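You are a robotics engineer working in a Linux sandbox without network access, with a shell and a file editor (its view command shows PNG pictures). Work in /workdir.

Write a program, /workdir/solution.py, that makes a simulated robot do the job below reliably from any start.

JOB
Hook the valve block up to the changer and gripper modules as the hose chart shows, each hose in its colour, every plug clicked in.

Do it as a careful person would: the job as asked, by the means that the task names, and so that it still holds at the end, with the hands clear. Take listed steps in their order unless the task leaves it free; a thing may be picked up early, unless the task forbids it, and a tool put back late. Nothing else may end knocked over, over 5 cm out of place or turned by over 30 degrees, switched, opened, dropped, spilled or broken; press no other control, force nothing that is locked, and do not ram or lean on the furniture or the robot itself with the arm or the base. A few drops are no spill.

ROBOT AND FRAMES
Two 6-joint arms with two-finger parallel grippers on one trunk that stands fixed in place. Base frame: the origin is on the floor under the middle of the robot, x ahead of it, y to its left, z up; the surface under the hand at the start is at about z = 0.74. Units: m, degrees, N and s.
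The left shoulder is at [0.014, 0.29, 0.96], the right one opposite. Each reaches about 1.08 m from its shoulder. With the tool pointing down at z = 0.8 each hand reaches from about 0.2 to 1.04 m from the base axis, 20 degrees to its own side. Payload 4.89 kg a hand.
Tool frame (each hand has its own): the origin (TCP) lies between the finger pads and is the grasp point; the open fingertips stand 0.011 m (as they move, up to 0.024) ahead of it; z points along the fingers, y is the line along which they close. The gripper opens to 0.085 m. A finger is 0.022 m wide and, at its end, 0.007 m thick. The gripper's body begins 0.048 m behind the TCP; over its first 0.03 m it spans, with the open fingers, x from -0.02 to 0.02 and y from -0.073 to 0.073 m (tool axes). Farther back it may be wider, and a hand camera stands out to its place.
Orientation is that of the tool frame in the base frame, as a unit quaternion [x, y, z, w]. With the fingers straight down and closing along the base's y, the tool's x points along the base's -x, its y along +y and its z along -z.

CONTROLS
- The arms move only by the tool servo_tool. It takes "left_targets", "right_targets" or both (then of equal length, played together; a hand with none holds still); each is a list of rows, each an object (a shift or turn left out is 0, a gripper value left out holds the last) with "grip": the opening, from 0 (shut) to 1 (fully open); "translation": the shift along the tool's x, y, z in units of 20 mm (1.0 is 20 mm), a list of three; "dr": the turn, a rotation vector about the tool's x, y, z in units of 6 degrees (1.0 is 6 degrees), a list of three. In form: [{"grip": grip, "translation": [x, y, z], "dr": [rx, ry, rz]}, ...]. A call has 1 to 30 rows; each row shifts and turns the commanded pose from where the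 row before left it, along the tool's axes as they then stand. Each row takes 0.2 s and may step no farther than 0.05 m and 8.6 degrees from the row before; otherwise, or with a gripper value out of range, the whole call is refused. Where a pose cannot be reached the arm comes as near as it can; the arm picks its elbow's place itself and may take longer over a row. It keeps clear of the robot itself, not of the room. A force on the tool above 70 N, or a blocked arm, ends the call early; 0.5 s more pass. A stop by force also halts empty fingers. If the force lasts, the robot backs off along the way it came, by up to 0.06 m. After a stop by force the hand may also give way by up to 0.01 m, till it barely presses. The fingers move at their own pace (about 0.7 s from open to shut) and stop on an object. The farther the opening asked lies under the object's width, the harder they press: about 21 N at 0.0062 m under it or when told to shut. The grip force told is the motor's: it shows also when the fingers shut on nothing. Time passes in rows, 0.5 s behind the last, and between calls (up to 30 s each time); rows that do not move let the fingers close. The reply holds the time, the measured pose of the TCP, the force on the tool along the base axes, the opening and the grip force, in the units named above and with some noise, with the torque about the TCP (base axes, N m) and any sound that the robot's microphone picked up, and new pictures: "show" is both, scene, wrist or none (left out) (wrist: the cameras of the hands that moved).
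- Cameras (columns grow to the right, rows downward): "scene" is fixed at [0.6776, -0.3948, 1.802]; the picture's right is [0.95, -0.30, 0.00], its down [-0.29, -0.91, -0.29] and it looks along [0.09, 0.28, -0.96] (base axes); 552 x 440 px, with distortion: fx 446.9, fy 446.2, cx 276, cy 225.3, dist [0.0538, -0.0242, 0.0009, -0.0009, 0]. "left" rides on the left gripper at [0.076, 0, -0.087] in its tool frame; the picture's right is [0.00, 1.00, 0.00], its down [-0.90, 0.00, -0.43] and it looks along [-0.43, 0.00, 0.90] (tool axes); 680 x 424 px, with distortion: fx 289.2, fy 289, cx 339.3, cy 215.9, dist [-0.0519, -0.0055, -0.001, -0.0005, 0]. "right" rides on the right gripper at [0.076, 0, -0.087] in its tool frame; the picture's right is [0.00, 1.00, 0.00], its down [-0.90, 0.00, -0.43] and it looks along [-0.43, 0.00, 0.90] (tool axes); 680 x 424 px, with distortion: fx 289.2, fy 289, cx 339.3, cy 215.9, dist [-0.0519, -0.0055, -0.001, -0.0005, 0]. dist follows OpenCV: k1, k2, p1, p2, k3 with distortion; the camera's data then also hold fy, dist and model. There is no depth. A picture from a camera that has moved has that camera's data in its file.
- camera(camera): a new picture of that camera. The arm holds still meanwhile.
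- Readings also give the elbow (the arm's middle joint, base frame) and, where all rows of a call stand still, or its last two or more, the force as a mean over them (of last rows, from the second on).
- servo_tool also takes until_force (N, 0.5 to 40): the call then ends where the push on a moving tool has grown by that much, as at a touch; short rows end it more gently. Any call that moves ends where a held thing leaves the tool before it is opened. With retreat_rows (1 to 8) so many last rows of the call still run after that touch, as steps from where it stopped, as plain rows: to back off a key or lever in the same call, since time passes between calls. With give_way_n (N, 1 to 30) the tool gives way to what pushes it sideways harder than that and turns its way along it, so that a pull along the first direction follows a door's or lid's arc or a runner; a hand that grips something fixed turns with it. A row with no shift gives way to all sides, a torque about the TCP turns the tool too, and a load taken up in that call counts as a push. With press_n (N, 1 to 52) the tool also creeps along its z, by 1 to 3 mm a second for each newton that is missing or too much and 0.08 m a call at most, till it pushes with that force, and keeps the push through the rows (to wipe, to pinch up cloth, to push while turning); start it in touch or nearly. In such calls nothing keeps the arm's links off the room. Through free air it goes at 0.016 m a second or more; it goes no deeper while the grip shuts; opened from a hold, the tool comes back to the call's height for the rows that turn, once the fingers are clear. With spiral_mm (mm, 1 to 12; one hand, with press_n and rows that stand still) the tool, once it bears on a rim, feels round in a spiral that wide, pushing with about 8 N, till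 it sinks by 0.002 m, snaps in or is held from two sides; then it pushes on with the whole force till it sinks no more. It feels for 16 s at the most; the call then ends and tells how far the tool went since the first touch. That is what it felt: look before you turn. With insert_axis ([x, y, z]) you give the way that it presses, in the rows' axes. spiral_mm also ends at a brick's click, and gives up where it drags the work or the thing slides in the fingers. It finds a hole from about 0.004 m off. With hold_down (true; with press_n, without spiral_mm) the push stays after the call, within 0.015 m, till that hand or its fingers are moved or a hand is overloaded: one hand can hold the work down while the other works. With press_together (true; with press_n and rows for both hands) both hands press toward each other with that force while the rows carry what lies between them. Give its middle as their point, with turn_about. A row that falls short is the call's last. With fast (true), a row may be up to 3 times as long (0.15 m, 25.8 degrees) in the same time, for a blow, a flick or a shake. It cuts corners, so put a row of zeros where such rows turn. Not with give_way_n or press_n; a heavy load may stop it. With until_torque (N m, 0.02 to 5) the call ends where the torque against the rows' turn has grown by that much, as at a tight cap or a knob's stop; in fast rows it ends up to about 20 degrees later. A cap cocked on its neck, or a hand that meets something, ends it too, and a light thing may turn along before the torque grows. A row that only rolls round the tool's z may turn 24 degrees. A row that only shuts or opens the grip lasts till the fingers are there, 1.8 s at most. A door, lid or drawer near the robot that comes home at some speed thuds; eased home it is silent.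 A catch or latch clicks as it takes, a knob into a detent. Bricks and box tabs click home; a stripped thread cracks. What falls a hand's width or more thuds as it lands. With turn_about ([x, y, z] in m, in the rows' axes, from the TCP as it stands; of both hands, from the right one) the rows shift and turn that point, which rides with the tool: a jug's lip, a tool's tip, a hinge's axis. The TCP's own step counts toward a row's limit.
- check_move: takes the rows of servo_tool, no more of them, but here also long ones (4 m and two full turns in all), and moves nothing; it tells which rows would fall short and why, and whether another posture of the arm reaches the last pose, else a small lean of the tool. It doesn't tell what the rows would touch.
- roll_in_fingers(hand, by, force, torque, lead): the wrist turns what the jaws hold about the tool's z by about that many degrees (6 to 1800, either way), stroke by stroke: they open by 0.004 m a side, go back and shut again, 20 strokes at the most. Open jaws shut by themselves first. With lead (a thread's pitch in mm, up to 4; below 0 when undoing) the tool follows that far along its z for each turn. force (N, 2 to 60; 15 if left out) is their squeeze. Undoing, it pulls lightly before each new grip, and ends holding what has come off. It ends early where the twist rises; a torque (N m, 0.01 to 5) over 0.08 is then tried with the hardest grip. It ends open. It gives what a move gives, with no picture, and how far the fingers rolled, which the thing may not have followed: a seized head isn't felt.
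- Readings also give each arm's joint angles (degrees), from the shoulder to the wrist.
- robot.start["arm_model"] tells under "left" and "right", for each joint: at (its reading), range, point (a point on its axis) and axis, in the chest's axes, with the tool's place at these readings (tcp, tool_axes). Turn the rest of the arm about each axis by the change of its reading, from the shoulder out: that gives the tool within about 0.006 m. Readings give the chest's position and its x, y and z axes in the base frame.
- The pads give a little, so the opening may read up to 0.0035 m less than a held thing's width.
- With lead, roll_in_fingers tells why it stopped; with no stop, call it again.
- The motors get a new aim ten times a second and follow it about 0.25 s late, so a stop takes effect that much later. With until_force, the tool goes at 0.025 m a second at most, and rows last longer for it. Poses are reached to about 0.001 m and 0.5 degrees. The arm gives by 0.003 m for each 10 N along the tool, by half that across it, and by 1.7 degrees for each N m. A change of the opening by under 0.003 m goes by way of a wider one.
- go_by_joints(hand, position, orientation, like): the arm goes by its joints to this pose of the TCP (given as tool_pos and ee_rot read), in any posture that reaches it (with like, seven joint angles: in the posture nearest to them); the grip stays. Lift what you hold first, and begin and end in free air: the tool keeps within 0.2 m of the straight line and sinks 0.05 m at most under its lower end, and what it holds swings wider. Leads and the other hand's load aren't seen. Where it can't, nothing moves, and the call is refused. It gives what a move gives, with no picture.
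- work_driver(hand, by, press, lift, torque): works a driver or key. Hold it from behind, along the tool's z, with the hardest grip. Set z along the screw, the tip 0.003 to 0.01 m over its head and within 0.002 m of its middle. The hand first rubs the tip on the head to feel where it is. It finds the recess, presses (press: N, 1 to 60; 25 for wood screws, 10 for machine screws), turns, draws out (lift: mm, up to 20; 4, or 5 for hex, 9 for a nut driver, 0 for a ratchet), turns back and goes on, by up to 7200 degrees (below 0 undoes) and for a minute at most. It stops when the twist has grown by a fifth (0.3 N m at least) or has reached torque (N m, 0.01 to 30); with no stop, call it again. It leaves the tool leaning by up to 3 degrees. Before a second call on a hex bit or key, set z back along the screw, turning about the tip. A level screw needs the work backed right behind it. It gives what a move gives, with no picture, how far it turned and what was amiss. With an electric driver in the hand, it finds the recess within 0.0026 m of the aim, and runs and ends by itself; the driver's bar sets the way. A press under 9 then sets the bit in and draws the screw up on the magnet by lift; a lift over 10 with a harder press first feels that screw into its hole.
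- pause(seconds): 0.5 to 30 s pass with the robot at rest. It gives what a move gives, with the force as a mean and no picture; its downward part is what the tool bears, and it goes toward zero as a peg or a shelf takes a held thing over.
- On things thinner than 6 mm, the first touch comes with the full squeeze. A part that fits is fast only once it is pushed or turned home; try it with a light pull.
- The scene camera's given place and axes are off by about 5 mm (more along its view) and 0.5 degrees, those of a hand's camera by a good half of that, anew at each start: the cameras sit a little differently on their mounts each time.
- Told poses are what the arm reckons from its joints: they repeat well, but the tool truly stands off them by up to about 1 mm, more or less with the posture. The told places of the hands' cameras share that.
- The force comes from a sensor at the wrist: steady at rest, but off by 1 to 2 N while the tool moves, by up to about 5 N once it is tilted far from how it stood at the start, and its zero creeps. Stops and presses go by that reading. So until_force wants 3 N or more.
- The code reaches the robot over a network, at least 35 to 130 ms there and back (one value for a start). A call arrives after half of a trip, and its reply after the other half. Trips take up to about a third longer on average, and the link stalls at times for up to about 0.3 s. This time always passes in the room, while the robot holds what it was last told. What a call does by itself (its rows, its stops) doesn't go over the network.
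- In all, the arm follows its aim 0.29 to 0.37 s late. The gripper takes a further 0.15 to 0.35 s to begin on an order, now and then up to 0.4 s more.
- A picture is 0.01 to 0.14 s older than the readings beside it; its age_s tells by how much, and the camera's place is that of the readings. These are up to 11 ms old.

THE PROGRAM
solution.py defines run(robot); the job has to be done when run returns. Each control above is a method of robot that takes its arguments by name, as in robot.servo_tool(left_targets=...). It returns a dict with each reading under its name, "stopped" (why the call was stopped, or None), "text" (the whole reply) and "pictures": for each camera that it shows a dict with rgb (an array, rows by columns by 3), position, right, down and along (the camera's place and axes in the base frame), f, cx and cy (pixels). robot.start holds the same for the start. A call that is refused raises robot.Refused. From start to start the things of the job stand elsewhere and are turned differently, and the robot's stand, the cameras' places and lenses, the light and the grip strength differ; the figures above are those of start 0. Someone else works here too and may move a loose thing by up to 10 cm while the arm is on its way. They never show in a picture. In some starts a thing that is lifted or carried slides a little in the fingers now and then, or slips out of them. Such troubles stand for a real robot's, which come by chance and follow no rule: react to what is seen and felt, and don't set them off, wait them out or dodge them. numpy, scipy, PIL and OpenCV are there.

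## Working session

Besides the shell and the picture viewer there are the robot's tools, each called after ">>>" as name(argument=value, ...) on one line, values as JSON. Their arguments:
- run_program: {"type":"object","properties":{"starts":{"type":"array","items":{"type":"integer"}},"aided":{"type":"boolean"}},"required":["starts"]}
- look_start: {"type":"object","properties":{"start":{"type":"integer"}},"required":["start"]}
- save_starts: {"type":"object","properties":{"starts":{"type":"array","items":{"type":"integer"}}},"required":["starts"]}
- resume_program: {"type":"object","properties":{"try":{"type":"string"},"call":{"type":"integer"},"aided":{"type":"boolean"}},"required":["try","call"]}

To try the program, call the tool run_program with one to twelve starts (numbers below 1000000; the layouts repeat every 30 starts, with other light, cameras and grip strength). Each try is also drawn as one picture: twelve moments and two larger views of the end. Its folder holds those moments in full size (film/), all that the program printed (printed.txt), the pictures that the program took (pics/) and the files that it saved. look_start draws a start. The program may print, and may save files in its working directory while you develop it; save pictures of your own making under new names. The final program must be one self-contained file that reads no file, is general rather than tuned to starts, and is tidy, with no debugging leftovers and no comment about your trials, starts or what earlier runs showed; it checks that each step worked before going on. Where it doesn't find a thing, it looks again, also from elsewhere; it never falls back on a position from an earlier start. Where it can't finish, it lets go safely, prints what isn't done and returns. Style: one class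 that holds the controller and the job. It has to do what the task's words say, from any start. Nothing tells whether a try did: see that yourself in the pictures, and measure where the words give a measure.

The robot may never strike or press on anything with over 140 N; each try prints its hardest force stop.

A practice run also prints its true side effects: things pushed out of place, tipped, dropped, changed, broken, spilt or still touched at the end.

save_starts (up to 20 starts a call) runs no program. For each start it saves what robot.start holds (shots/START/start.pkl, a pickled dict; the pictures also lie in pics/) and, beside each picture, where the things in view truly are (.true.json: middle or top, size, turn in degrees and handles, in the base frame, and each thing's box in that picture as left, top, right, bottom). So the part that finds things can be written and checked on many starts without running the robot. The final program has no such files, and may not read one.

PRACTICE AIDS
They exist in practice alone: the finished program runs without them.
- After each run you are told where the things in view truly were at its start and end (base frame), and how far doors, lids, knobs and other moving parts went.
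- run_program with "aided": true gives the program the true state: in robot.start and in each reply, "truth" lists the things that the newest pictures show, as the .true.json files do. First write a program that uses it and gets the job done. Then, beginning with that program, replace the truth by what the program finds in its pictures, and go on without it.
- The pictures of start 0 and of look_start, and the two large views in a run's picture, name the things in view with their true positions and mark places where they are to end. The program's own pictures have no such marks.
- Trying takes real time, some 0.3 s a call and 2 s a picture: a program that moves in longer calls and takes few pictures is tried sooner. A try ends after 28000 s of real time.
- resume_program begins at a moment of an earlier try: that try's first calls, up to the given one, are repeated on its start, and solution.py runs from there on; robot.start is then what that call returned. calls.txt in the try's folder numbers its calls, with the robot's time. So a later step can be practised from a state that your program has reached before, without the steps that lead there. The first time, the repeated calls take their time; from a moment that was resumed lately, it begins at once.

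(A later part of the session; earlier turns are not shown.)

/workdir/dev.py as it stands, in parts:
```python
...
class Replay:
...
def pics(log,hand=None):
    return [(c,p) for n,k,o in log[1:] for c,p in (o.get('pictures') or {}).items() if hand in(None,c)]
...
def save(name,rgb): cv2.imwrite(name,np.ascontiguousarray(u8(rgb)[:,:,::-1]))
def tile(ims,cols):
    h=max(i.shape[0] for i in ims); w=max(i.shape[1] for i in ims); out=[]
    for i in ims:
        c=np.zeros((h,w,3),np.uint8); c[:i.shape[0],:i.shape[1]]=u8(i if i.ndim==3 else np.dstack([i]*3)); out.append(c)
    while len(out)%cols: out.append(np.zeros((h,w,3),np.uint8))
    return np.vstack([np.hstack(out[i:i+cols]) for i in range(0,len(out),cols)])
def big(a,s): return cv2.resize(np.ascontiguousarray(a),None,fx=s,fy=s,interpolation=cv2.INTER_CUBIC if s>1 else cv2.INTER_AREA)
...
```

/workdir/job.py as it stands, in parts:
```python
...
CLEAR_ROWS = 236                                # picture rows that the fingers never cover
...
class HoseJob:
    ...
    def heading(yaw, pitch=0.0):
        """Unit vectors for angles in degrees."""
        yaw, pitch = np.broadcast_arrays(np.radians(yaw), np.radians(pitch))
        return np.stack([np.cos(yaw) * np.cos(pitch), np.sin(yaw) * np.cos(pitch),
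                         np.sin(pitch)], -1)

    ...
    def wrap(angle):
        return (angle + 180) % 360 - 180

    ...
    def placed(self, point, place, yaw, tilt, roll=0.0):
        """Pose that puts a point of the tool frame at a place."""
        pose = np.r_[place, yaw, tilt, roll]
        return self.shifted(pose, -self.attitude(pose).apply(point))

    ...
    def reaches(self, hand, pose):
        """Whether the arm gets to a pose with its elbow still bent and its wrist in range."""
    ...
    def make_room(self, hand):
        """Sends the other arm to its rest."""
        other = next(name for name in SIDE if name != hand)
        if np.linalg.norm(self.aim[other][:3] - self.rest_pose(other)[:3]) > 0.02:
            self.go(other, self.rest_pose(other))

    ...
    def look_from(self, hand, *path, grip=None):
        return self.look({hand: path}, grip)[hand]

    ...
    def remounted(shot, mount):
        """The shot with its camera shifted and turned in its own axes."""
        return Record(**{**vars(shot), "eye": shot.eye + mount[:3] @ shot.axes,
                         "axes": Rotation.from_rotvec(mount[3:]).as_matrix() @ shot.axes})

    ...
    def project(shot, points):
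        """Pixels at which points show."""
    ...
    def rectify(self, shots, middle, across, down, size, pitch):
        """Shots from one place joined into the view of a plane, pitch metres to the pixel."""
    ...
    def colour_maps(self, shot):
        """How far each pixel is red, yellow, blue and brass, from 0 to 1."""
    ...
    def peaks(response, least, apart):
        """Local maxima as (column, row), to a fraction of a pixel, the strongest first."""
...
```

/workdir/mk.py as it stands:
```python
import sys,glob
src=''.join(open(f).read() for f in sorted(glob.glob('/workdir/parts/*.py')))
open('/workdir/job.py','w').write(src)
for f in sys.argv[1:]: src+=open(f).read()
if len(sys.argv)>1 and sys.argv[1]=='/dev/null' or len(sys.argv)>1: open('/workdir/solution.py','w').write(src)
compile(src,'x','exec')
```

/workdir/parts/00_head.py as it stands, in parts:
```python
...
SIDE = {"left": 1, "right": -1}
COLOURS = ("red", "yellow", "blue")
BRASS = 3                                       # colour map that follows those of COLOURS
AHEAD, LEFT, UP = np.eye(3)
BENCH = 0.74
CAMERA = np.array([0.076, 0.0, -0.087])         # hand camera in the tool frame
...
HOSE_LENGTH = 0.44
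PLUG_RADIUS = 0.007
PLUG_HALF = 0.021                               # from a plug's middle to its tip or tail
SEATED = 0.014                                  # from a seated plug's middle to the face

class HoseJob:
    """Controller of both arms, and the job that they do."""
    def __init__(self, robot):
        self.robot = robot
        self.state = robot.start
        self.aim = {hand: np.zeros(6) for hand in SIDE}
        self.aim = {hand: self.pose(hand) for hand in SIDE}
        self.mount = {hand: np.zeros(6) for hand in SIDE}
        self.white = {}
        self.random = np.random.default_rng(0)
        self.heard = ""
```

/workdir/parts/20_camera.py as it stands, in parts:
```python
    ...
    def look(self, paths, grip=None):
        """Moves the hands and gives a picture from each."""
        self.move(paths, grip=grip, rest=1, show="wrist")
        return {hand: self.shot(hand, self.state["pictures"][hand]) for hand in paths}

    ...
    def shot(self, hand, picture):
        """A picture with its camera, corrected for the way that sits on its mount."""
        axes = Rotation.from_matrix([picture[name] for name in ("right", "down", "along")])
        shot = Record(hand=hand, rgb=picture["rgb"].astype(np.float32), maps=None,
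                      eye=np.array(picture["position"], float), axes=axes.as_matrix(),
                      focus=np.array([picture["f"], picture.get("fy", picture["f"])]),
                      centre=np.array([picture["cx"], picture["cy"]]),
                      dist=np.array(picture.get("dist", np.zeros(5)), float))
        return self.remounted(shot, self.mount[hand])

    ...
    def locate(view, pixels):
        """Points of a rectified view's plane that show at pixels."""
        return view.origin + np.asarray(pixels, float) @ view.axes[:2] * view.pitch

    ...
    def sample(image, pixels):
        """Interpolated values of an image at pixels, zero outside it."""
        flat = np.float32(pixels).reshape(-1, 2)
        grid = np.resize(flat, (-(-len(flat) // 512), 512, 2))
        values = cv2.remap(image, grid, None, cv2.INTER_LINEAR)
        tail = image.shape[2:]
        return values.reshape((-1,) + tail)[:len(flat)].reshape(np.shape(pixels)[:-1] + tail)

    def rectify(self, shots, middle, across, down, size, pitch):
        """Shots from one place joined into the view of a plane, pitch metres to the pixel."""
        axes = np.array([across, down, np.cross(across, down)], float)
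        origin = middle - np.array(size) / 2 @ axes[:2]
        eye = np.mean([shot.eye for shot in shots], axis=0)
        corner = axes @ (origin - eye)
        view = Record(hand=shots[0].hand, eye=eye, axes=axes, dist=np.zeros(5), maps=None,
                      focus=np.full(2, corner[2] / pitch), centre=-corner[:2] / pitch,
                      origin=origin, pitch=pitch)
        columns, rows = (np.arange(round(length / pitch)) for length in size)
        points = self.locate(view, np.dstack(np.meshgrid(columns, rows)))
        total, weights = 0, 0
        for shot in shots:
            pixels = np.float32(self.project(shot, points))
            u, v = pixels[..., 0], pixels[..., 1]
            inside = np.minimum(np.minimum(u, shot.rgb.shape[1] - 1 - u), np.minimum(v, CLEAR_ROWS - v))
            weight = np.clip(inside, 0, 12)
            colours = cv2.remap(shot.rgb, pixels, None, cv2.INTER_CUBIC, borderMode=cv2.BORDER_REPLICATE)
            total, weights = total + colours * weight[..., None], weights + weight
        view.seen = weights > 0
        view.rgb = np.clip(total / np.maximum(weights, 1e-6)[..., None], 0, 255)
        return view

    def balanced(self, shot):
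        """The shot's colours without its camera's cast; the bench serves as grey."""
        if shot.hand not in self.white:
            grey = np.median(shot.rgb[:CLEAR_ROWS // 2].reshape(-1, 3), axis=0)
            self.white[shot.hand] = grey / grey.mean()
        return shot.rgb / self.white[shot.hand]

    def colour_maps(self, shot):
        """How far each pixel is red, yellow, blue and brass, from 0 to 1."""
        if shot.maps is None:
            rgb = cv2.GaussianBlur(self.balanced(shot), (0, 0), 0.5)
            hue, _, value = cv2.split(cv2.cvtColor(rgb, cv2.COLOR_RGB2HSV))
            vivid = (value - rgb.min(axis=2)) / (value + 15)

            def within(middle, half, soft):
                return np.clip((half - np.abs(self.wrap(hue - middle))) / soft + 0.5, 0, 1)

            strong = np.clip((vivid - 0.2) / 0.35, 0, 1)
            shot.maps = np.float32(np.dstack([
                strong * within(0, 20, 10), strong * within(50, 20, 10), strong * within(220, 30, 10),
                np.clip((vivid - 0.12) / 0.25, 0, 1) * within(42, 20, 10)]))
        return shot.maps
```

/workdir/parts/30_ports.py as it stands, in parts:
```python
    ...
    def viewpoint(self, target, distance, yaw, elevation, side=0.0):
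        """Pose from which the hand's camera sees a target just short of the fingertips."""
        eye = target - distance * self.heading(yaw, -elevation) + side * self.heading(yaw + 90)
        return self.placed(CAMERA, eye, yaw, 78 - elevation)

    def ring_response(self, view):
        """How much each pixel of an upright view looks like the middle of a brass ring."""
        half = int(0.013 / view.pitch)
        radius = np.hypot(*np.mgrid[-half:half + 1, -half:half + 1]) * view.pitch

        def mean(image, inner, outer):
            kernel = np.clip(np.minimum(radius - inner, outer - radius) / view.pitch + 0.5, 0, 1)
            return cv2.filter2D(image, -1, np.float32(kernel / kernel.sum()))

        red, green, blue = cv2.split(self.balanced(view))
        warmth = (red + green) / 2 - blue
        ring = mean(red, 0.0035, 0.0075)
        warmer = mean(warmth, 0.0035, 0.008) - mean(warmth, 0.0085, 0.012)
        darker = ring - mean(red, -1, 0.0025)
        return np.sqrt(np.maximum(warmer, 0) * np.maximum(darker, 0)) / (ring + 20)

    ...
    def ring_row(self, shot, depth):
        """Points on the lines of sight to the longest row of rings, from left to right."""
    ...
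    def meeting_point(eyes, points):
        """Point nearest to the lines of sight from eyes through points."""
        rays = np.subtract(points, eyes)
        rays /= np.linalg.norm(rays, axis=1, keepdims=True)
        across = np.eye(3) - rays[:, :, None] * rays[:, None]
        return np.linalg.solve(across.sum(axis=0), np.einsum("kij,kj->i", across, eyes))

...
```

```bash
cd /workdir && cat >> parts/30_ports.py <<'E'

    def find_ports(self):
        """Finds the row of ports, and parts it into the blocks by its gaps."""
        self.make_room("left")
        for depth, middle in product((0.9, 0.84, 0.96), (0.0, 0.08, -0.08)):
            target = np.array([depth, middle, BENCH + 0.04])
            shots = [self.look_from("left", self.viewpoint(target, 0.43, 0, elevation), grip=1)
                     for elevation in (44, 22)]
            rows = [self.ring_row(shot, depth) for shot in shots]
            if len(rows[0]) != len(rows[1]) or len(rows[0]) < 6:
                continue
            ports = np.array([self.meeting_point([shot.eye for shot in shots], pair)
                              for pair in zip(*rows)])
            gaps = np.linalg.norm(np.diff(ports, axis=0), axis=1)
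            block = np.r_[0, np.cumsum(gaps > 1.3 * np.median(gaps))]
            if block[-1] == 2 and 2 * np.sum(block == 1) == len(ports):
                self.ports, self.block = ports, block
                return
        raise RuntimeError("the ports were not found")

    def calibrate(self, hand):
        """Looks at the hand's half of the ports from several sides, and fits both the camera's
        seat on the hand and the places of the ports as this arm reckons them."""
        self.make_room(hand)
        half = len(self.ports) // 2
        own = self.ports[:half] if hand == "left" else self.ports[half:]
        middle = own.mean(axis=0)
        poses = [self.viewpoint(middle, 0.26, yaw, elevation)
                 for yaw, elevation in ((0, 60), (36, 42), (-36, 42), (0, 28))]
        poses += [self.viewpoint((middle + end) / 2, 0.19, 0, 45) for end in own[[0, -1]]]
        shots = [self.look_from(hand, pose, grip=1) for pose in poses if self.reaches(hand, pose)]
        sightings = [self.sightings(shot, self.ports) for shot in shots]
        if sum(len(seen) >= 4 for seen, _ in sightings) < 4:
            raise RuntimeError(f"the {hand} camera could not make out the ports")

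        members = [np.nonzero(self.block == block)[0] for block in range(3)]
        middles = np.array([self.ports[member].mean(axis=0) for member in members])
        place = np.concatenate([member - member.mean() for member in members])
        pitch = np.median(np.linalg.norm(np.diff(self.ports, axis=0), axis=1))
        spread = np.r_[[0.005] * 3, [0.006] * 3, [0.02] * 9, [3.0] * 3, 0.001]

        def layout(values):
            along = self.heading(values[15:18] - 90)[self.block] * (pitch + values[18])
            return (middles + values[6:15].reshape(3, 3))[self.block] + place[:, None] * along

        def misfit(values):
            ports = layout(values)
            errors = [(self.project(self.remounted(shot, values[:6]), ports[seen]) - pixels) / 0.3
                      for shot, (seen, pixels) in zip(shots, sightings)]
            return np.r_[np.concatenate(errors).ravel(), values / spread]

        values = least_squares(misfit, np.zeros(19), x_scale=spread, loss="soft_l1").x
        self.mount[hand] = values[:6]
        self.sockets[hand] = np.c_[layout(values), values[15:18][self.block]]
        own[:] = layout(values)[:half] if hand == "left" else layout(values)[half:]
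        return [self.remounted(shot, values[:6]) for shot in shots]
E
cat > parts/40_chart.py <<'E'

    # ------------------------------------------------------------------- chart

    @staticmethod
    def glyph(patch):
        """The leftmost dark letter that lies wholly in a patch, scaled to a common size."""
        grey = patch.mean(axis=2)
        paper = np.percentile(grey, 75)
        ink = np.clip((paper - grey) / (paper - np.percentile(grey, 2) + 1), 0, 1)
        _, _, boxes, _ = cv2.connectedComponentsWithStats(np.uint8(ink > 0.45))
        boxes = [box for box in boxes[1:] if 0.4 < box[3] / len(grey) < 0.97 and box[0] > 0]
        if not boxes:
            raise RuntimeError("a letter can't be read")
        left, top, width, height, _ = min(boxes, key=lambda box: box[0])
        letter = cv2.resize(ink[top:top + height, left:left + width], (16, 24),
                            interpolation=cv2.INTER_AREA)
        letter = cv2.GaussianBlur(letter, (0, 0), 1.0).ravel()
        return (letter - letter.mean()) / letter.std()

    def port_label(self, port, shots):
        """The letter over a port, from the shot that shows it largest."""
        middle = self.ports[port] + 0.018 * UP
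        views = [self.rectify([shot], middle, -LEFT, -UP, (0.03, 0.02), 0.0002) for shot in shots]
        views = [view for view in views if view.seen.all()]
        if not views:
            raise RuntimeError("a port's label was not in sight")
        view = max(views, key=lambda view: (middle - view.eye)[0] / np.linalg.norm(middle - view.eye) ** 2.5)
        return self.glyph(view.rgb)

    def chart_lines(self, shot, count):
        """Colour of the bar and letter beside it for each line of the chart, from the top."""
        view = self.rectify([shot], shot.eye + 0.35 * shot.axes[2] - 0.1 * shot.axes[1],
                            -shot.axes[0], -shot.axes[1], (0.6, 0.32), 0.0006)
        bars = []
        for colour in range(len(COLOURS)):
            mask = np.uint8(self.colour_maps(view)[..., colour] > 0.5)
            for outline in cv2.findContours(mask, cv2.RETR_EXTERNAL, cv2.CHAIN_APPROX_NONE)[0]:
                (x, y), sides, _ = cv2.minAreaRect(outline)
                if max(sides) > 5 * min(sides) > 40 and cv2.contourArea(outline) > 0.7 * np.prod(sides):
                    points = outline[:, 0]
                    ends = [points[np.abs(points[:, 0] - end) < 6].mean(axis=0)
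                            for end in (points[:, 0].min(), points[:, 0].max())]
                    bars.append((y, colour, ends))
        if len(bars) != count:
            raise RuntimeError("the chart is not wholly in sight")
        bars.sort(key=lambda bar: bar[0])
        square = [(x, 40 + 80 * line) for line in range(count) for x in (-800, -20)]
        warp, _ = cv2.findHomography(np.concatenate([ends for _, _, ends in bars]), np.float32(square))
        letters = cv2.warpPerspective(view.rgb, warp, (180, 80 * count), flags=cv2.INTER_CUBIC)
        return [(colour, self.glyph(letters[80 * line:80 * line + 80]))
                for line, (_, colour, _) in enumerate(bars)]

    def read_chart(self, shots):
        """Gives (valve port, module port, colour) for each line, by matching the chart's letters
        with the labels on the modules."""
        valves, modules = np.nonzero(self.block == 1)[0], np.nonzero(self.block != 1)[0]
        labels = np.array([self.port_label(port, shots) for port in modules])
        self.make_room("left")
        likeness, readings = 0, []
        for side, back, tilt in product((0, 0.04, -0.04), (0.075, 0.11), (64, 56)):
            eye = self.ports[valves].mean(axis=0) + [-back, side, 0.22]
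            shot = self.look_from("left", self.placed(CAMERA, eye, 0, tilt), grip=1)
            try:
                colours, letters = zip(*self.chart_lines(shot, len(valves)))
            except RuntimeError:
                continue
            likeness = likeness + (letters - np.mean(letters, axis=0)) @ (labels - labels.mean(axis=0)).T
            _, order = linear_sum_assignment(likeness, maximize=True)
            reading = list(zip(valves.tolist(), modules[order].tolist(), colours))
            if reading in readings:
                return reading
            readings.append(reading)
        raise RuntimeError("the chart could not be read")
E
sed -i 's/        self.white = {}/        self.white = {}\n        self.ports = self.block = None\n        self.sockets = {}/' parts/00_head.py
python mk.py && cat > t_chart.py <<'E'
from dev import *
def setup(s):
    r=Replay(f'008_start{s}'); j=HoseJob(r); P=pics(r.log)
    j.make_room=lambda h:None; j.reaches=lambda h,p:True
    q=[P[1],P[0]]
    j.look_from=lambda h,*p,**k: j.shot(*q.pop(0))
    j.find_ports(); shots=[]
    for h in SIDE:
        Ph=pics(r.log,h)[-9:-2]; q[:]=[Ph[i] for i in(3,1,2,0,5,6)]
        shots+=j.calibrate(h)
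    return j,r,shots
if __name__=='__main__':
  ims=[]
  for s in (0,2,5,8,11,14):
    t=time.time(); j,r,shots=setup(s); P=pics(r.log)
    print(s,round(time.time()-t,1),[j.sockets[h][k].round(4).tolist() for h,k in(('left',0),('left',8),('right',8),('right',17))])
    modules=np.nonzero(j.block!=1)[0]
    labels=np.array([j.port_label(p,shots) for p in modules])
    try: colours,letters=zip(*j.chart_lines(j.shot(*P[2]),9))
    except RuntimeError as e: print(e); continue
    L=(letters-np.mean(letters,0))@(labels-labels.mean(0)).T/384
    _,o=linear_sum_assignment(L,maximize=True)
    marg=min((L[a,o[a]]+L[b,o[b]]-L[a,o[b]]-L[b,o[a]],'ABCDEFGHJ'[o[a]]+'ABCDEFGHJ'[o[b]]) for a,b in combinations(range(9),2))
    print(colours,''.join('ABCDEFGHJ'[k] for k in o),''.join('ABCDEFGHJ'[k] for k in L.argmax(1)),marg)
    ims+=[big(128-60*g.reshape(24,16),3) for g in list(labels)+list(letters)]
  save('tmp/a.png',tile(ims,18))
E
python t_chart.py
```

```text
0 2.0 [[0.9053, 0.2742, 0.78, -0.0098], [0.9052, -0.0352, 0.7801, 0.0238], [0.905, -0.034, 0.7801, 0.0803], [0.9055, -0.379, 0.78, 0.0757]]
(2, 0, 1, 2, 0, 1, 2, 0, 1) BADCFEJGH AADCFEJGH (np.float32(0.26469567), 'FE')
2 1.4 [[0.9045, 0.3259, 0.7804, -0.076], [0.9042, 0.0162, 0.78, -0.0883], [0.9036, 0.0162, 0.781, 0.0926], [0.9042, -0.3284, 0.7808, 0.0336]]
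(2, 0, 1, 2, 0, 1, 2, 0, 1) BADCFEJGH BADCFEJGH (np.float32(0.351249), 'FE')
5 1.5 [[0.9043, 0.3237, 0.7812, 0.059], [0.905, 0.015, 0.7809, 0.0912], [0.9051, 0.0144, 0.7803, 0.1343], [0.9056, -0.3299, 0.7804, 0.0833]]
(2, 0, 1, 2, 0, 1, 2, 0, 1) BADCFEJGH AADCFEJGH (np.float32(0.30892572), 'FE')
8 1.4 [[0.9042, 0.3746, 0.7802, 0.0759], [0.9042, 0.0652, 0.7803, 0.0259], [0.9027, 0.0652, 0.7795, 0.1152], [0.9031, -0.2792, 0.7799, 0.0789]]
(2, 0, 1, 2, 0, 1, 2, 0, 1) BADCFEJGH BADCFEJGH (np.float32(0.3101159), 'FE')
11 1.6 [[0.904, 0.4253, 0.7794, 0.1323], [0.9044, 0.1159, 0.7794, 0.0678], [0.9035, 0.1153, 0.7813, 0.1089], [0.9045, -0.2293, 0.7809, 0.1378]]
(2, 0, 1, 2, 0, 1, 2, 0, 1) BADCFEJGH BADCFEJGH (np.float32(0.28472292), 'BD')
14 1.7 [[0.9039, 0.2239, 0.7796, 0.0649], [0.9042, -0.0854, 0.7797, 0.0915], [0.9041, -0.0873, 0.7798, -0.1244], [0.9036, -0.432, 0.7799, 0.041]]
(2, 0, 1, 2, 0, 1, 2, 0, 1) BADCFEJGH BADCFEJGH (np.float32(0.33124018), 'CG')
```

View /workdir/tmp/a.png

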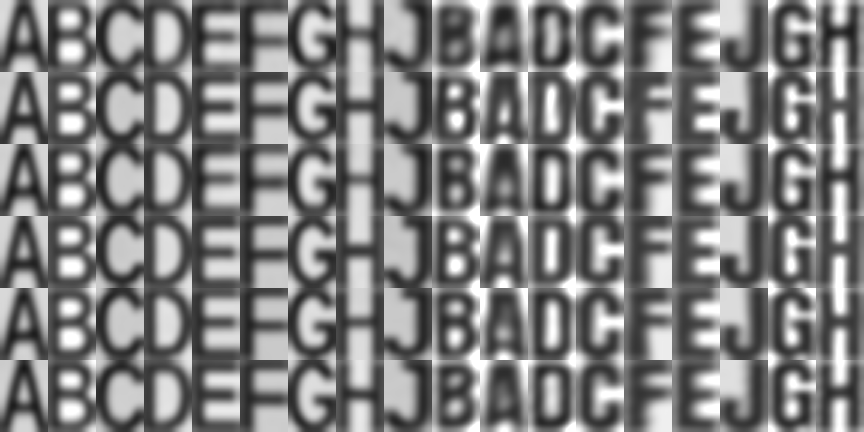

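```bash
cd /workdir && python - <<'E'
s=open('parts/20_camera.py').read()
a=s.index("    def balanced(self, shot):"); b=s.index("    def colour_maps")
s=s[:a]+s[b:]
s=s.replace("cv2.GaussianBlur(self.balanced(shot), (0, 0), 0.5)","cv2.GaussianBlur(shot.rgb, (0, 0), 0.5)")
s=s.replace('''        """A picture with its camera, corrected for the way that sits on its mount."""
''','''        """A picture with its camera, corrected for that camera's colour cast and mount."""
        rgb = picture["rgb"].astype(np.float32)
        if hand not in self.white:
            bench = np.median(rgb[:CLEAR_ROWS // 2].reshape(-1, 3), axis=0)
            self.white[hand] = bench / bench.mean()
''').replace('''Record(hand=hand, rgb=picture["rgb"].astype(np.float32), maps=None,''','''Record(rgb=rgb / self.white[hand], maps=None,''').replace("Record(hand=shots[0].hand, eye=eye","Record(eye=eye")
open('parts/20_camera.py','w').write(s)
s=open('parts/30_ports.py').read()
s=s.replace("self.balanced(view)","view.rgb")
open('parts/30_ports.py','w').write(s)
E
python mk.py && cat > t_dims.py <<'E'
from t_chart import *
ims=[]
for s in (2,8,11):
    j,r,shots=setup(s)
    T=[t for t in r.start['truth'] if 'plug' in t['name']]
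    for t in T:
        c=np.array(t['centre']); a=j.heading(t['yaw']+90); n=j.heading(t['yaw']+180)
        for sh in shots:
            d=c-sh.eye; D=np.linalg.norm(d)
            if abs(d@a)/D<0.3 and D<0.26:
                u=d-(d@a)*a; u/=np.linalg.norm(u)
                v=j.rectify([sh],c,a,np.cross(u,a),(0.06,0.024),0.0002)
                if v.seen.all():
                    im=u8(v.rgb*1.5)
                    for k in range(-25,26,5): im[0:(20 if k==0 else 8),150+5*k]=(0,255,0); im[-8:,150+5*k]=(0,255,0)
                    for k in(-7,7): im[60+5*k,:20]=(0,255,0); im[60+5*k,-20:]=(0,255,0)
                    cv2.putText(im,f'{d@a/D:.2f}',(2,20),0,0.4,(255,255,255))
                    ims.append(im)
print(len(ims),T[0])
save('tmp/a.png',big(tile(ims[:12],3),1.5))
E
python t_dims.py
```

```text
5 {'name': 'blue plug', 'centre': [0.835, 0.128, 0.747], 'size': [0.016, 0.014, 0.042], 'yaw': -85.0, 'tilt': 90, 'foot_top_z': [0.74, 0.754]}
```

View /workdir/tmp/a.png

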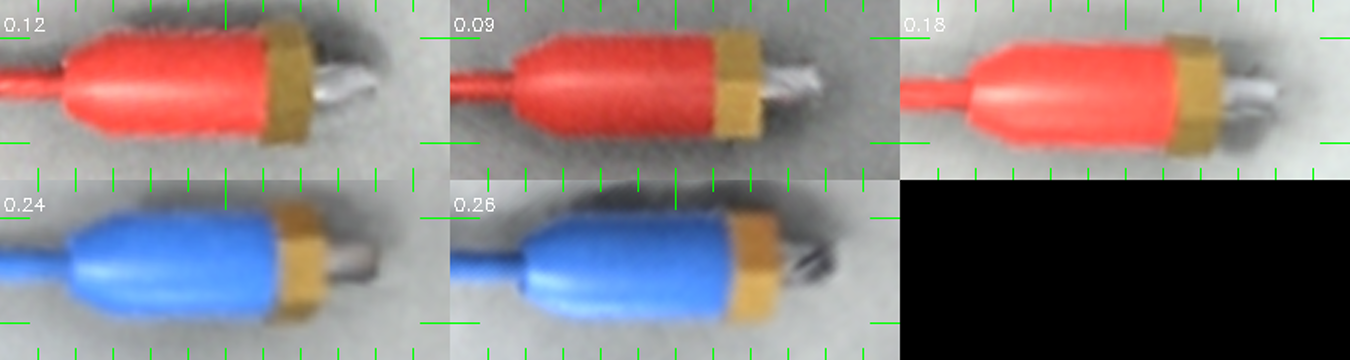

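```bash
cd /workdir && sed -i 's/^SEATED = 0.014 /SEATED = 0.011 /' parts/00_head.py && python - <<'E'
s=open('parts/20_camera.py').read()
a=s.index("    def colour_maps")
s=s[:a]+'''    def colour_maps(self, shot):
        """How far each pixel is red, yellow, blue and brass, from 0 to 1."""
        if shot.maps is None:
            rgb = cv2.GaussianBlur(shot.rgb, (0, 0), 0.5)
            hue, saturation, value = cv2.split(cv2.cvtColor(rgb, cv2.COLOR_RGB2HSV))
            vivid = saturation * value / (value + 15)

            def ramp(values, low, high):
                return np.clip((values - low) / (high - low), 0, 1)

            def near(middle, half):
                return ramp(np.abs(self.wrap(hue - middle)), half + 5, half - 5)

            lemon = ramp((rgb[..., 1] - rgb[..., 2]) / (value + 5), 0.5, 0.6)
            shot.maps = np.float32(np.dstack([ramp(vivid, 0.15, 0.6) * near(0, 20),
                                              ramp(vivid, 0.15, 0.65) * near(50, 20),
                                              ramp(vivid, 0.2, 0.6) * near(220, 30),
                                              ramp(vivid, 0.12, 0.45) * near(42, 20) * (1 - lemon)]))
        return shot.maps
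'''
open('parts/20_camera.py','w').write(s)
E
cat > parts/50_plugs.py <<'E'

    # ------------------------------------------------------------------- plugs

    @staticmethod
    def plug_pattern(gap):
        """Points just in and outside a plug's outlines (along it, across it, toward the camera),
        with the weights that they give to the sleeve's colour and to brass."""
        rows = [(-10, 2, 6.5, 1, 0), (-2, 2, 6.5, 1, 0)]
        for sign in (1, -1):
            inward = sign * gap * 1000
            rows += [(along, 7 - inward, 0, sign, 0) for along in (-14, -9, -4, 1)]
            rows += [(-18.5, 5.4 - inward, -2.5, sign, 0), (-21 + inward, 3.4 - sign, -1.5, sign, 0)]
            for across, up in ((2, 7), (5, 5)):
                rows += [(5 + inward, across, up, 0, sign), (11 - inward, across, up, 0, sign / 2)]
        rows = np.array(rows)
        rows = np.r_[rows, rows * [1, -1, 1, 1, 1]]
        return rows[:, :3] / 1000, rows[:, 3:] / np.maximum(rows[:, 3:], 0).sum()

    def plug_score(self, shots, colour, plugs, gap):
        """How well plugs (rows of x, y, z, yaw, pitch) agree with the shots, 1 at best."""
        pattern, weights = self.plug_pattern(gap)
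        axis = self.heading(plugs[:, 3], plugs[:, 4])
        score = 0
        for shot in shots:
            across = np.cross(axis, shot.eye - plugs[:, :3])
            across /= np.linalg.norm(across, axis=1, keepdims=True)
            frames = np.stack([axis, across, np.cross(across, axis)], 1)
            pixels = self.project(shot, plugs[:, None, :3] + pattern @ frames)
            values = self.sample(self.colour_maps(shot), pixels)
            score = score + values[..., colour] @ weights[:, 0] + values[..., BRASS] @ weights[:, 1]
        return score / len(shots)

    def fit_plug(self, shots, colour, guesses, spread, gaps, count=400):
        """Refines guesses of a plug, on a pattern that narrows round by round."""
        plugs, spread = np.atleast_2d(guesses), np.array(spread, float)
        for gap in gaps:
            plugs = np.r_[plugs, self.random.choice(plugs, count)
                          + spread * self.random.normal(size=(count, 5))]
            plugs[:, 2] = np.maximum(plugs[:, 2], BENCH + PLUG_RADIUS - 0.003)
            scores = self.plug_score(shots, colour, plugs, gap)
            plugs, spread = plugs[np.argsort(-scores)[:12]], spread * 0.55
        return Record(colour=colour, at=plugs[0, :3], yaw=self.wrap(plugs[0, 3]), pitch=plugs[0, 4],
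                      score=scores.max(), port=None)

    def find_plugs(self, view, colour, keep):
        """The loose plugs of one colour in the part of a view from above that `keep` marks."""
        solid = cv2.blur(self.colour_maps(view)[..., colour] * keep, (8, 8))
        plugs = []
        for point in self.locate(view, self.peaks(cv2.GaussianBlur(solid, (0, 0), 1), 0.6, 7)[:30]):
            point[2] = BENCH + PLUG_RADIUS
            guesses = np.array([[*point + ahead * self.heading(yaw), yaw, 0]
                                for yaw in range(0, 360, 15) for ahead in (0, 0.005, 0.01)])
            guesses = guesses[np.argsort(-self.plug_score([view], colour, guesses, 0.0025))[:8]]
            plugs.append(self.fit_plug([view], colour, guesses, (0.003, 0.003, 0, 8, 0),
                                       (0.0025, 0.002, 0.0018), 150))
        found = []
        for plug in sorted(plugs, key=lambda plug: -plug.score):
            if plug.score > 0.4 and all(np.linalg.norm(plug.at - other.at) > 0.0115 for other in found):
                found.append(plug)
        return found

    def tail(self, plug):
        return plug.at - PLUG_HALF * self.heading(plug.yaw, plug.pitch)
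E
cat > parts/55_hoses.py <<'E'

    # ------------------------------------------------------------------- hoses

    def panorama(self, places):
        """The bench from above, each part as the nearest of the hands' cameras sees it."""
        depth = self.ports[:, 0].mean()
        tilts = (14, -18)
        shots = [self.look({hand: [self.placed(CAMERA, [depth - 0.225, y, BENCH + 0.36], 0, tilt)]
                            for hand, y in places.items()}, grip=1) for tilt in tilts]
        return self.mosaic([[taken[hand] for taken in shots] for hand in places])

    def mosaic(self, groups):
        middle = np.r_[self.ports[:, :2].mean(axis=0) - [0.16, 0], BENCH + 0.004]
        views = [self.rectify(shots, middle, -LEFT, -AHEAD, (1.44, 0.56), 0.00125) for shots in groups]
        ...

    def trace(self, view, plug, others):
        """Follows the hose from a plug; gives the cost and course of the best way to each other one."""
        maps = self.colour_maps(view)[..., :BRASS]
        own = cv2.GaussianBlur(maps[..., plug.colour], (0, 0), 0.7)
        hidden = np.maximum(0.7 * np.delete(maps, plug.colour, 2).max(axis=2), 0.6 * ~view.seen)
        reward = np.float32(np.maximum(np.minimum(own / 0.8, 1), hidden))
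        step = 0.005
        stride = step / view.pitch
        turns = np.radians([0, -4, 4, -10, 10, -19, 19, -32, 32])

        def exit_of(end):
            tail, middle = self.project(view, np.array([self.tail(end), end.at]))
            return tail @ [1, 1j], np.angle((tail - middle) @ [1, 1j])

        start, angle = exit_of(plug)
        sideways = np.linspace(-2, 2, 3)[:, None] * 1j * np.exp(1j * angle)
        places, angles = (part.ravel() for part in np.broadcast_arrays(start + sideways, angle + turns))
        costs = np.zeros(len(places))
        exits = [exit_of(other) for other in others]
        history, best = [], {}
        for count in range(1, int(1.2 * HOSE_LENGTH / step)):
            angles = (angles[:, None] + turns).ravel()
            move = stride * np.exp(1j * angles)
            places = np.repeat(places, len(turns)) + move
            gain = sum(self.sample(reward, np.c_[at.real, at.imag]) for at in (places, places - move / 2))
            costs = (costs[:, None] + 1.5 * turns ** 2).ravel() + 1 - gain / 2
            order = np.argsort(costs)
            cells = ((places.real // 2.5) * 1000 + places.imag // 2.5) * 100 + (angles % (2 * np.pi)) // 0.2
            kept = order[np.sort(np.unique(cells[order], return_index=True)[1])[:700]]
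            places, angles, costs = places[kept], angles[kept], costs[kept]
            history.append((places, kept // len(turns)))
            for index, (end, outward) in enumerate(exits if count * step > 0.7 * HOSE_LENGTH else ()):
                miss = np.abs(places - end) * view.pitch
                excess = count * step + miss - HOSE_LENGTH
                total = (costs + (miss / 0.005) ** 2 + 2 * (1 + np.cos(angles - outward))
                         + np.hypot(1, excess / 0.01) - 1)
                state = np.argmin(total)
                if miss[state] < 0.012 and total[state] < best.get(index, (np.inf,))[0]:
                    best[index] = (total[state], count, state)
        ways = {}
        for index, (cost, count, state) in best.items():
            course = []
            for places, parents in history[count - 1::-1]:
                course.append(places[state])
                state = parents[state]
            course = np.array([start] + course[::-1])
            ways[index] = cost, self.locate(view, np.c_[course.real, course.imag])
        return ways
E
python mk.py && cat > t_survey.py <<'E'
from t_chart import *
ims=[]
for s in (0,2,5,8,11,14):
    j,r,shots=setup(s)
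    T=[t for t in r.start['truth'] if 'plug' in t['name']]
    middle=np.r_[j.ports[:,:2].mean(0)-[0.16,0],BENCH+0.004]
    for h in SIDE:
        sh=[j.shot(*p) for p in pics(r.log,h)[-2:]]
        t0=time.time()
        v=j.rectify(sh,middle,-LEFT,-AHEAD,(1.44,0.56),0.00125)
        j.colour_maps(v); t1=time.time()
        X=j.locate(v,np.dstack(np.meshgrid(np.arange(v.rgb.shape[1]),np.arange(v.rgb.shape[0]))))
        keep=v.seen&~((X[...,0]>0.9)&(X[...,1]<j.ports[0,1]+0.025)&(X[...,1]>j.ports[-1,1]-0.025))
        im=u8(v.rgb*1.2); out=[]
        for c in range(3):
            P=j.find_plugs(v,c,keep)
            out.append([round(float(p.score),2) for p in P])
            for p in P:
                a,b=j.project(v,np.array([p.at,p.at+0.03*j.heading(p.yaw)])).astype(int); cv2.line(im,a,b,(0,255,0),1)
                e=[(np.linalg.norm(p.at-t['centre']),j.wrap(p.yaw-t['yaw']-90)) for t in T]
                if min(e)[0]<0.01: out[-1][-1]=(out[-1][-1],round(min(e)[0]*1000),round(min(e)[1]))
            for k,p in enumerate(P):
                w=j.trace(v,p,P)
                w={i:x for i,x in w.items() if i!=k}
                o=sorted((round(float(x[0]),1),i,len(x[1])) for i,x in w.items())
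                if s in(0,11): print('   ',c,k,o[:3])
                if o: cv2.polylines(im,[j.project(v,w[o[0][1]][1]).round().astype(np.int32)],False,(255,255,255),1)
        print(s,h,round(t1-t0,2),round(time.time()-t1,2),out)
        if s in(0,11): ims.append(im[40:,:800] if h=='left' else im[40:,352:])
save('tmp/a.png',tile(ims,2))
E
python t_survey.py
```

```text
    0 0 [(30.7, 5, 89), (39.3, 1, 104)]
    0 1 [(39.2, 0, 104)]
    0 2 [(49.2, 5, 105)]
    0 3 [(43.8, 4, 90)]
    0 4 [(43.6, 3, 90)]
    0 5 [(30.6, 0, 89), (47.5, 2, 105)]
    1 0 [(21.6, 1, 90)]
    1 1 [(21.6, 0, 90)]
    1 2 [(24.0, 3, 91)]
    1 3 [(23.7, 2, 91)]
    2 0 [(48.7, 1, 92)]
    2 1 [(48.9, 0, 91)]
0 left 0.27 2.42 [[0.83, 0.81, 0.8, 0.8, 0.79, ((((0.79, 2, 2), 3, 0), 2, 0), 2, 4)], [0.76, 0.73, 0.66, ((0.65, 1, -1), 2, -2)], [0.75, ((0.74, 4, 1), 2, -1)]]
    0 0 [(19.6, 1, 91), (22.8, 5, 84), (25.7, 6, 73)]
    0 1 [(19.5, 0, 91), (23.6, 5, 88), (24.6, 6, 81)]
    0 2 [(25.3, 3, 89)]
    0 3 [(25.3, 2, 89)]
    0 4 [(19.3, 5, 89), (24.5, 6, 96), (28.4, 0, 103)]
    0 5 [(19.8, 4, 89), (24.0, 0, 86), (31.2, 6, 75)]
    0 6 [(29.6, 5, 97), (29.9, 0, 105)]
    1 0 [(21.8, 3, 91)]
    1 1 [(18.7, 2, 90)]
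    1 2 [(19.3, 1, 90)]
    1 3 [(21.6, 0, 91)]
    2 0 [(32.7, 1, 91)]
    2 1 [(32.4, 0, 91)]
    2 2 [(39.0, 3, 88)]
    2 3 [(38.9, 2, 88)]
    2 4 [(48.0, 5, 91)]
    2 5 [(48.1, 4, 91)]
0 right 0.21 3.38 [[0.88, 0.86, 0.86, 0.84, 0.78, 0.76, ((((0.44, 1, 1), 0, -2), 1, -4), 0, 0)], [0.81, 0.8, 0.8, 0.8], [0.84, 0.83, 0.8, 0.8, 0.73, ((((0.72, 1, -2), 2, -2), 2, 0), 1, -1)]]
2 left 0.18 2.82 [[0.93, 0.93, 0.92, 0.92, 0.9, ((((0.89, 1, 0), 1, 0), 1, -2), 1, 2)], [0.87, 0.87, 0.8, ((0.78, 1, 0), 1, -1)], [0.88, 0.87, ((0.86, 1, -3), 1, 1)]]
2 right 0.17 3.49 [[0.93, 0.92, 0.92, 0.91, 0.9, ((((0.88, 2, -1), 2, 0), 2, -1), 2, -3)], [0.84, 0.83, 0.8, 0.42], [0.9, 0.89, 0.87, 0.87, 0.83, ((((0.83, 2, 3), 2, 2), 2, 0), 2, 0)]]
5 left 0.17 3.13 [[0.88, 0.87, 0.87, 0.87, 0.83, ((((0.82, 2, 2), 2, 2), 2, 3), 2, -2)], [0.83, 0.83, 0.83, ((0.82, 1, 1), 1, 0)], [0.81, 0.8, 0.79, ((0.79, 3, 2), 4, 1)]]
5 right 0.2 3.12 [[0.89, 0.89, 0.89, 0.88, 0.87, ((((0.87, 1, -2), 2, -3), 1, -2), 1, 0)], [0.74, 0.74], [0.84, 0.84, 0.75, 0.74, 0.72, ((((0.7, 2, -1), 2, 0), 3, 2), 4, -1)]]
8 left 0.19 3.12 [[0.94, 0.93, 0.91, 0.91, 0.91, ((((0.86, 1, 0), 1, -1), 1, 0), 1, 1)], [0.88, 0.87, 0.85, ((0.82, 1, 2), 1, 0)], [0.88, 0.87, 0.85, ((0.84, 2, 0), 2, 0)]]
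8 right 0.19 2.87 [[0.94, 0.94, 0.92, 0.92, (((0.82, 2, -5), 2, -1), 2, 8)], [0.81, 0.8], [0.92, 0.9, 0.88, 0.83, 0.82, ((((0.82, 1, 1), 1, 0), 2, 1), 1, 2)]]
    0 0 [(17.9, 1, 89)]
    0 1 [(17.6, 0, 89), (19.6, 4, 70), (36.1, 3, 105)]
    0 2 [(18.4, 5, 89)]
    0 3 [(14.5, 4, 90), (22.5, 1, 83)]
    0 4 [(14.3, 3, 90), (19.4, 1, 70), (22.2, 0, 88)]
    0 5 [(18.4, 2, 89)]
    1 0 [(12.9, 1, 90)]
    1 1 [(12.8, 0, 90)]
    1 2 [(6.3, 3, 91)]
    1 3 [(6.3, 2, 91)]
    1 4 []
    1 5 []
    2 0 [(21.2, 1, 91)]
    2 1 [(21.7, 0, 92)]
    2 2 [(24.3, 3, 91)]
    2 3 [(24.5, 2, 91)]
11 left 0.17 3.17 [[0.93, 0.92, 0.9, 0.89, 0.87, ((((0.86, 1, 1), 1, 0), 1, 0), 1, -1)], [0.88, 0.86, 0.82, 0.8, 0.75, ((0.75, 2, -1), 2, 1)], [0.86, 0.86, 0.83, ((0.82, 1, 1), 2, 2)]]
    0 0 [(8.5, 3, 90)]
    0 1 [(11.6, 2, 90), (19.3, 4, 86)]
    0 2 [(12.1, 1, 92), (14.2, 4, 71)]
    0 3 [(8.4, 0, 90)]
    0 4 [(13.9, 2, 85), (16.3, 1, 88)]
    1 0 [(12.1, 1, 90)]
    1 1 [(11.9, 0, 90)]
    2 0 [(26.2, 1, 91)]
    2 1 [(25.8, 0, 91)]
    2 2 [(38.5, 5, 91)]
    2 3 [(17.1, 4, 92)]
    2 4 [(16.8, 3, 92)]
    2 5 [(38.6, 2, 91)]
11 right 0.15 2.16 [[0.92, 0.92, 0.92, 0.92, (((0.89, 3, 2), 3, 3), 1, -4)], [0.83, 0.81], [0.91, 0.9, 0.87, 0.86, 0.86, ((((0.61, 1, 0), 3, 3), 3, 2), 1, -1)]]
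14 left 0.15 2.09 [[0.89, 0.86, 0.85, 0.81, ((((0.81, 0, 1), 1, 2), 1, 0), 0, 3)], [0.81, 0.81, 0.8, ((0.79, 1, -1), 1, 1)], [0.82, ((0.81, 1, 1), 1, 0)]]
14 right 0.21 3.28 [[0.95, 0.95, 0.92, 0.91, 0.88, ((((0.88, 2, 0), 2, 0), 3, 2), 2, 1)], [0.88, 0.87, 0.81, 0.8], [0.88, 0.88, 0.87, 0.86, 0.84, ((((0.82, 3, 0), 3, -3), 1, 0), 2, -1)]]
```

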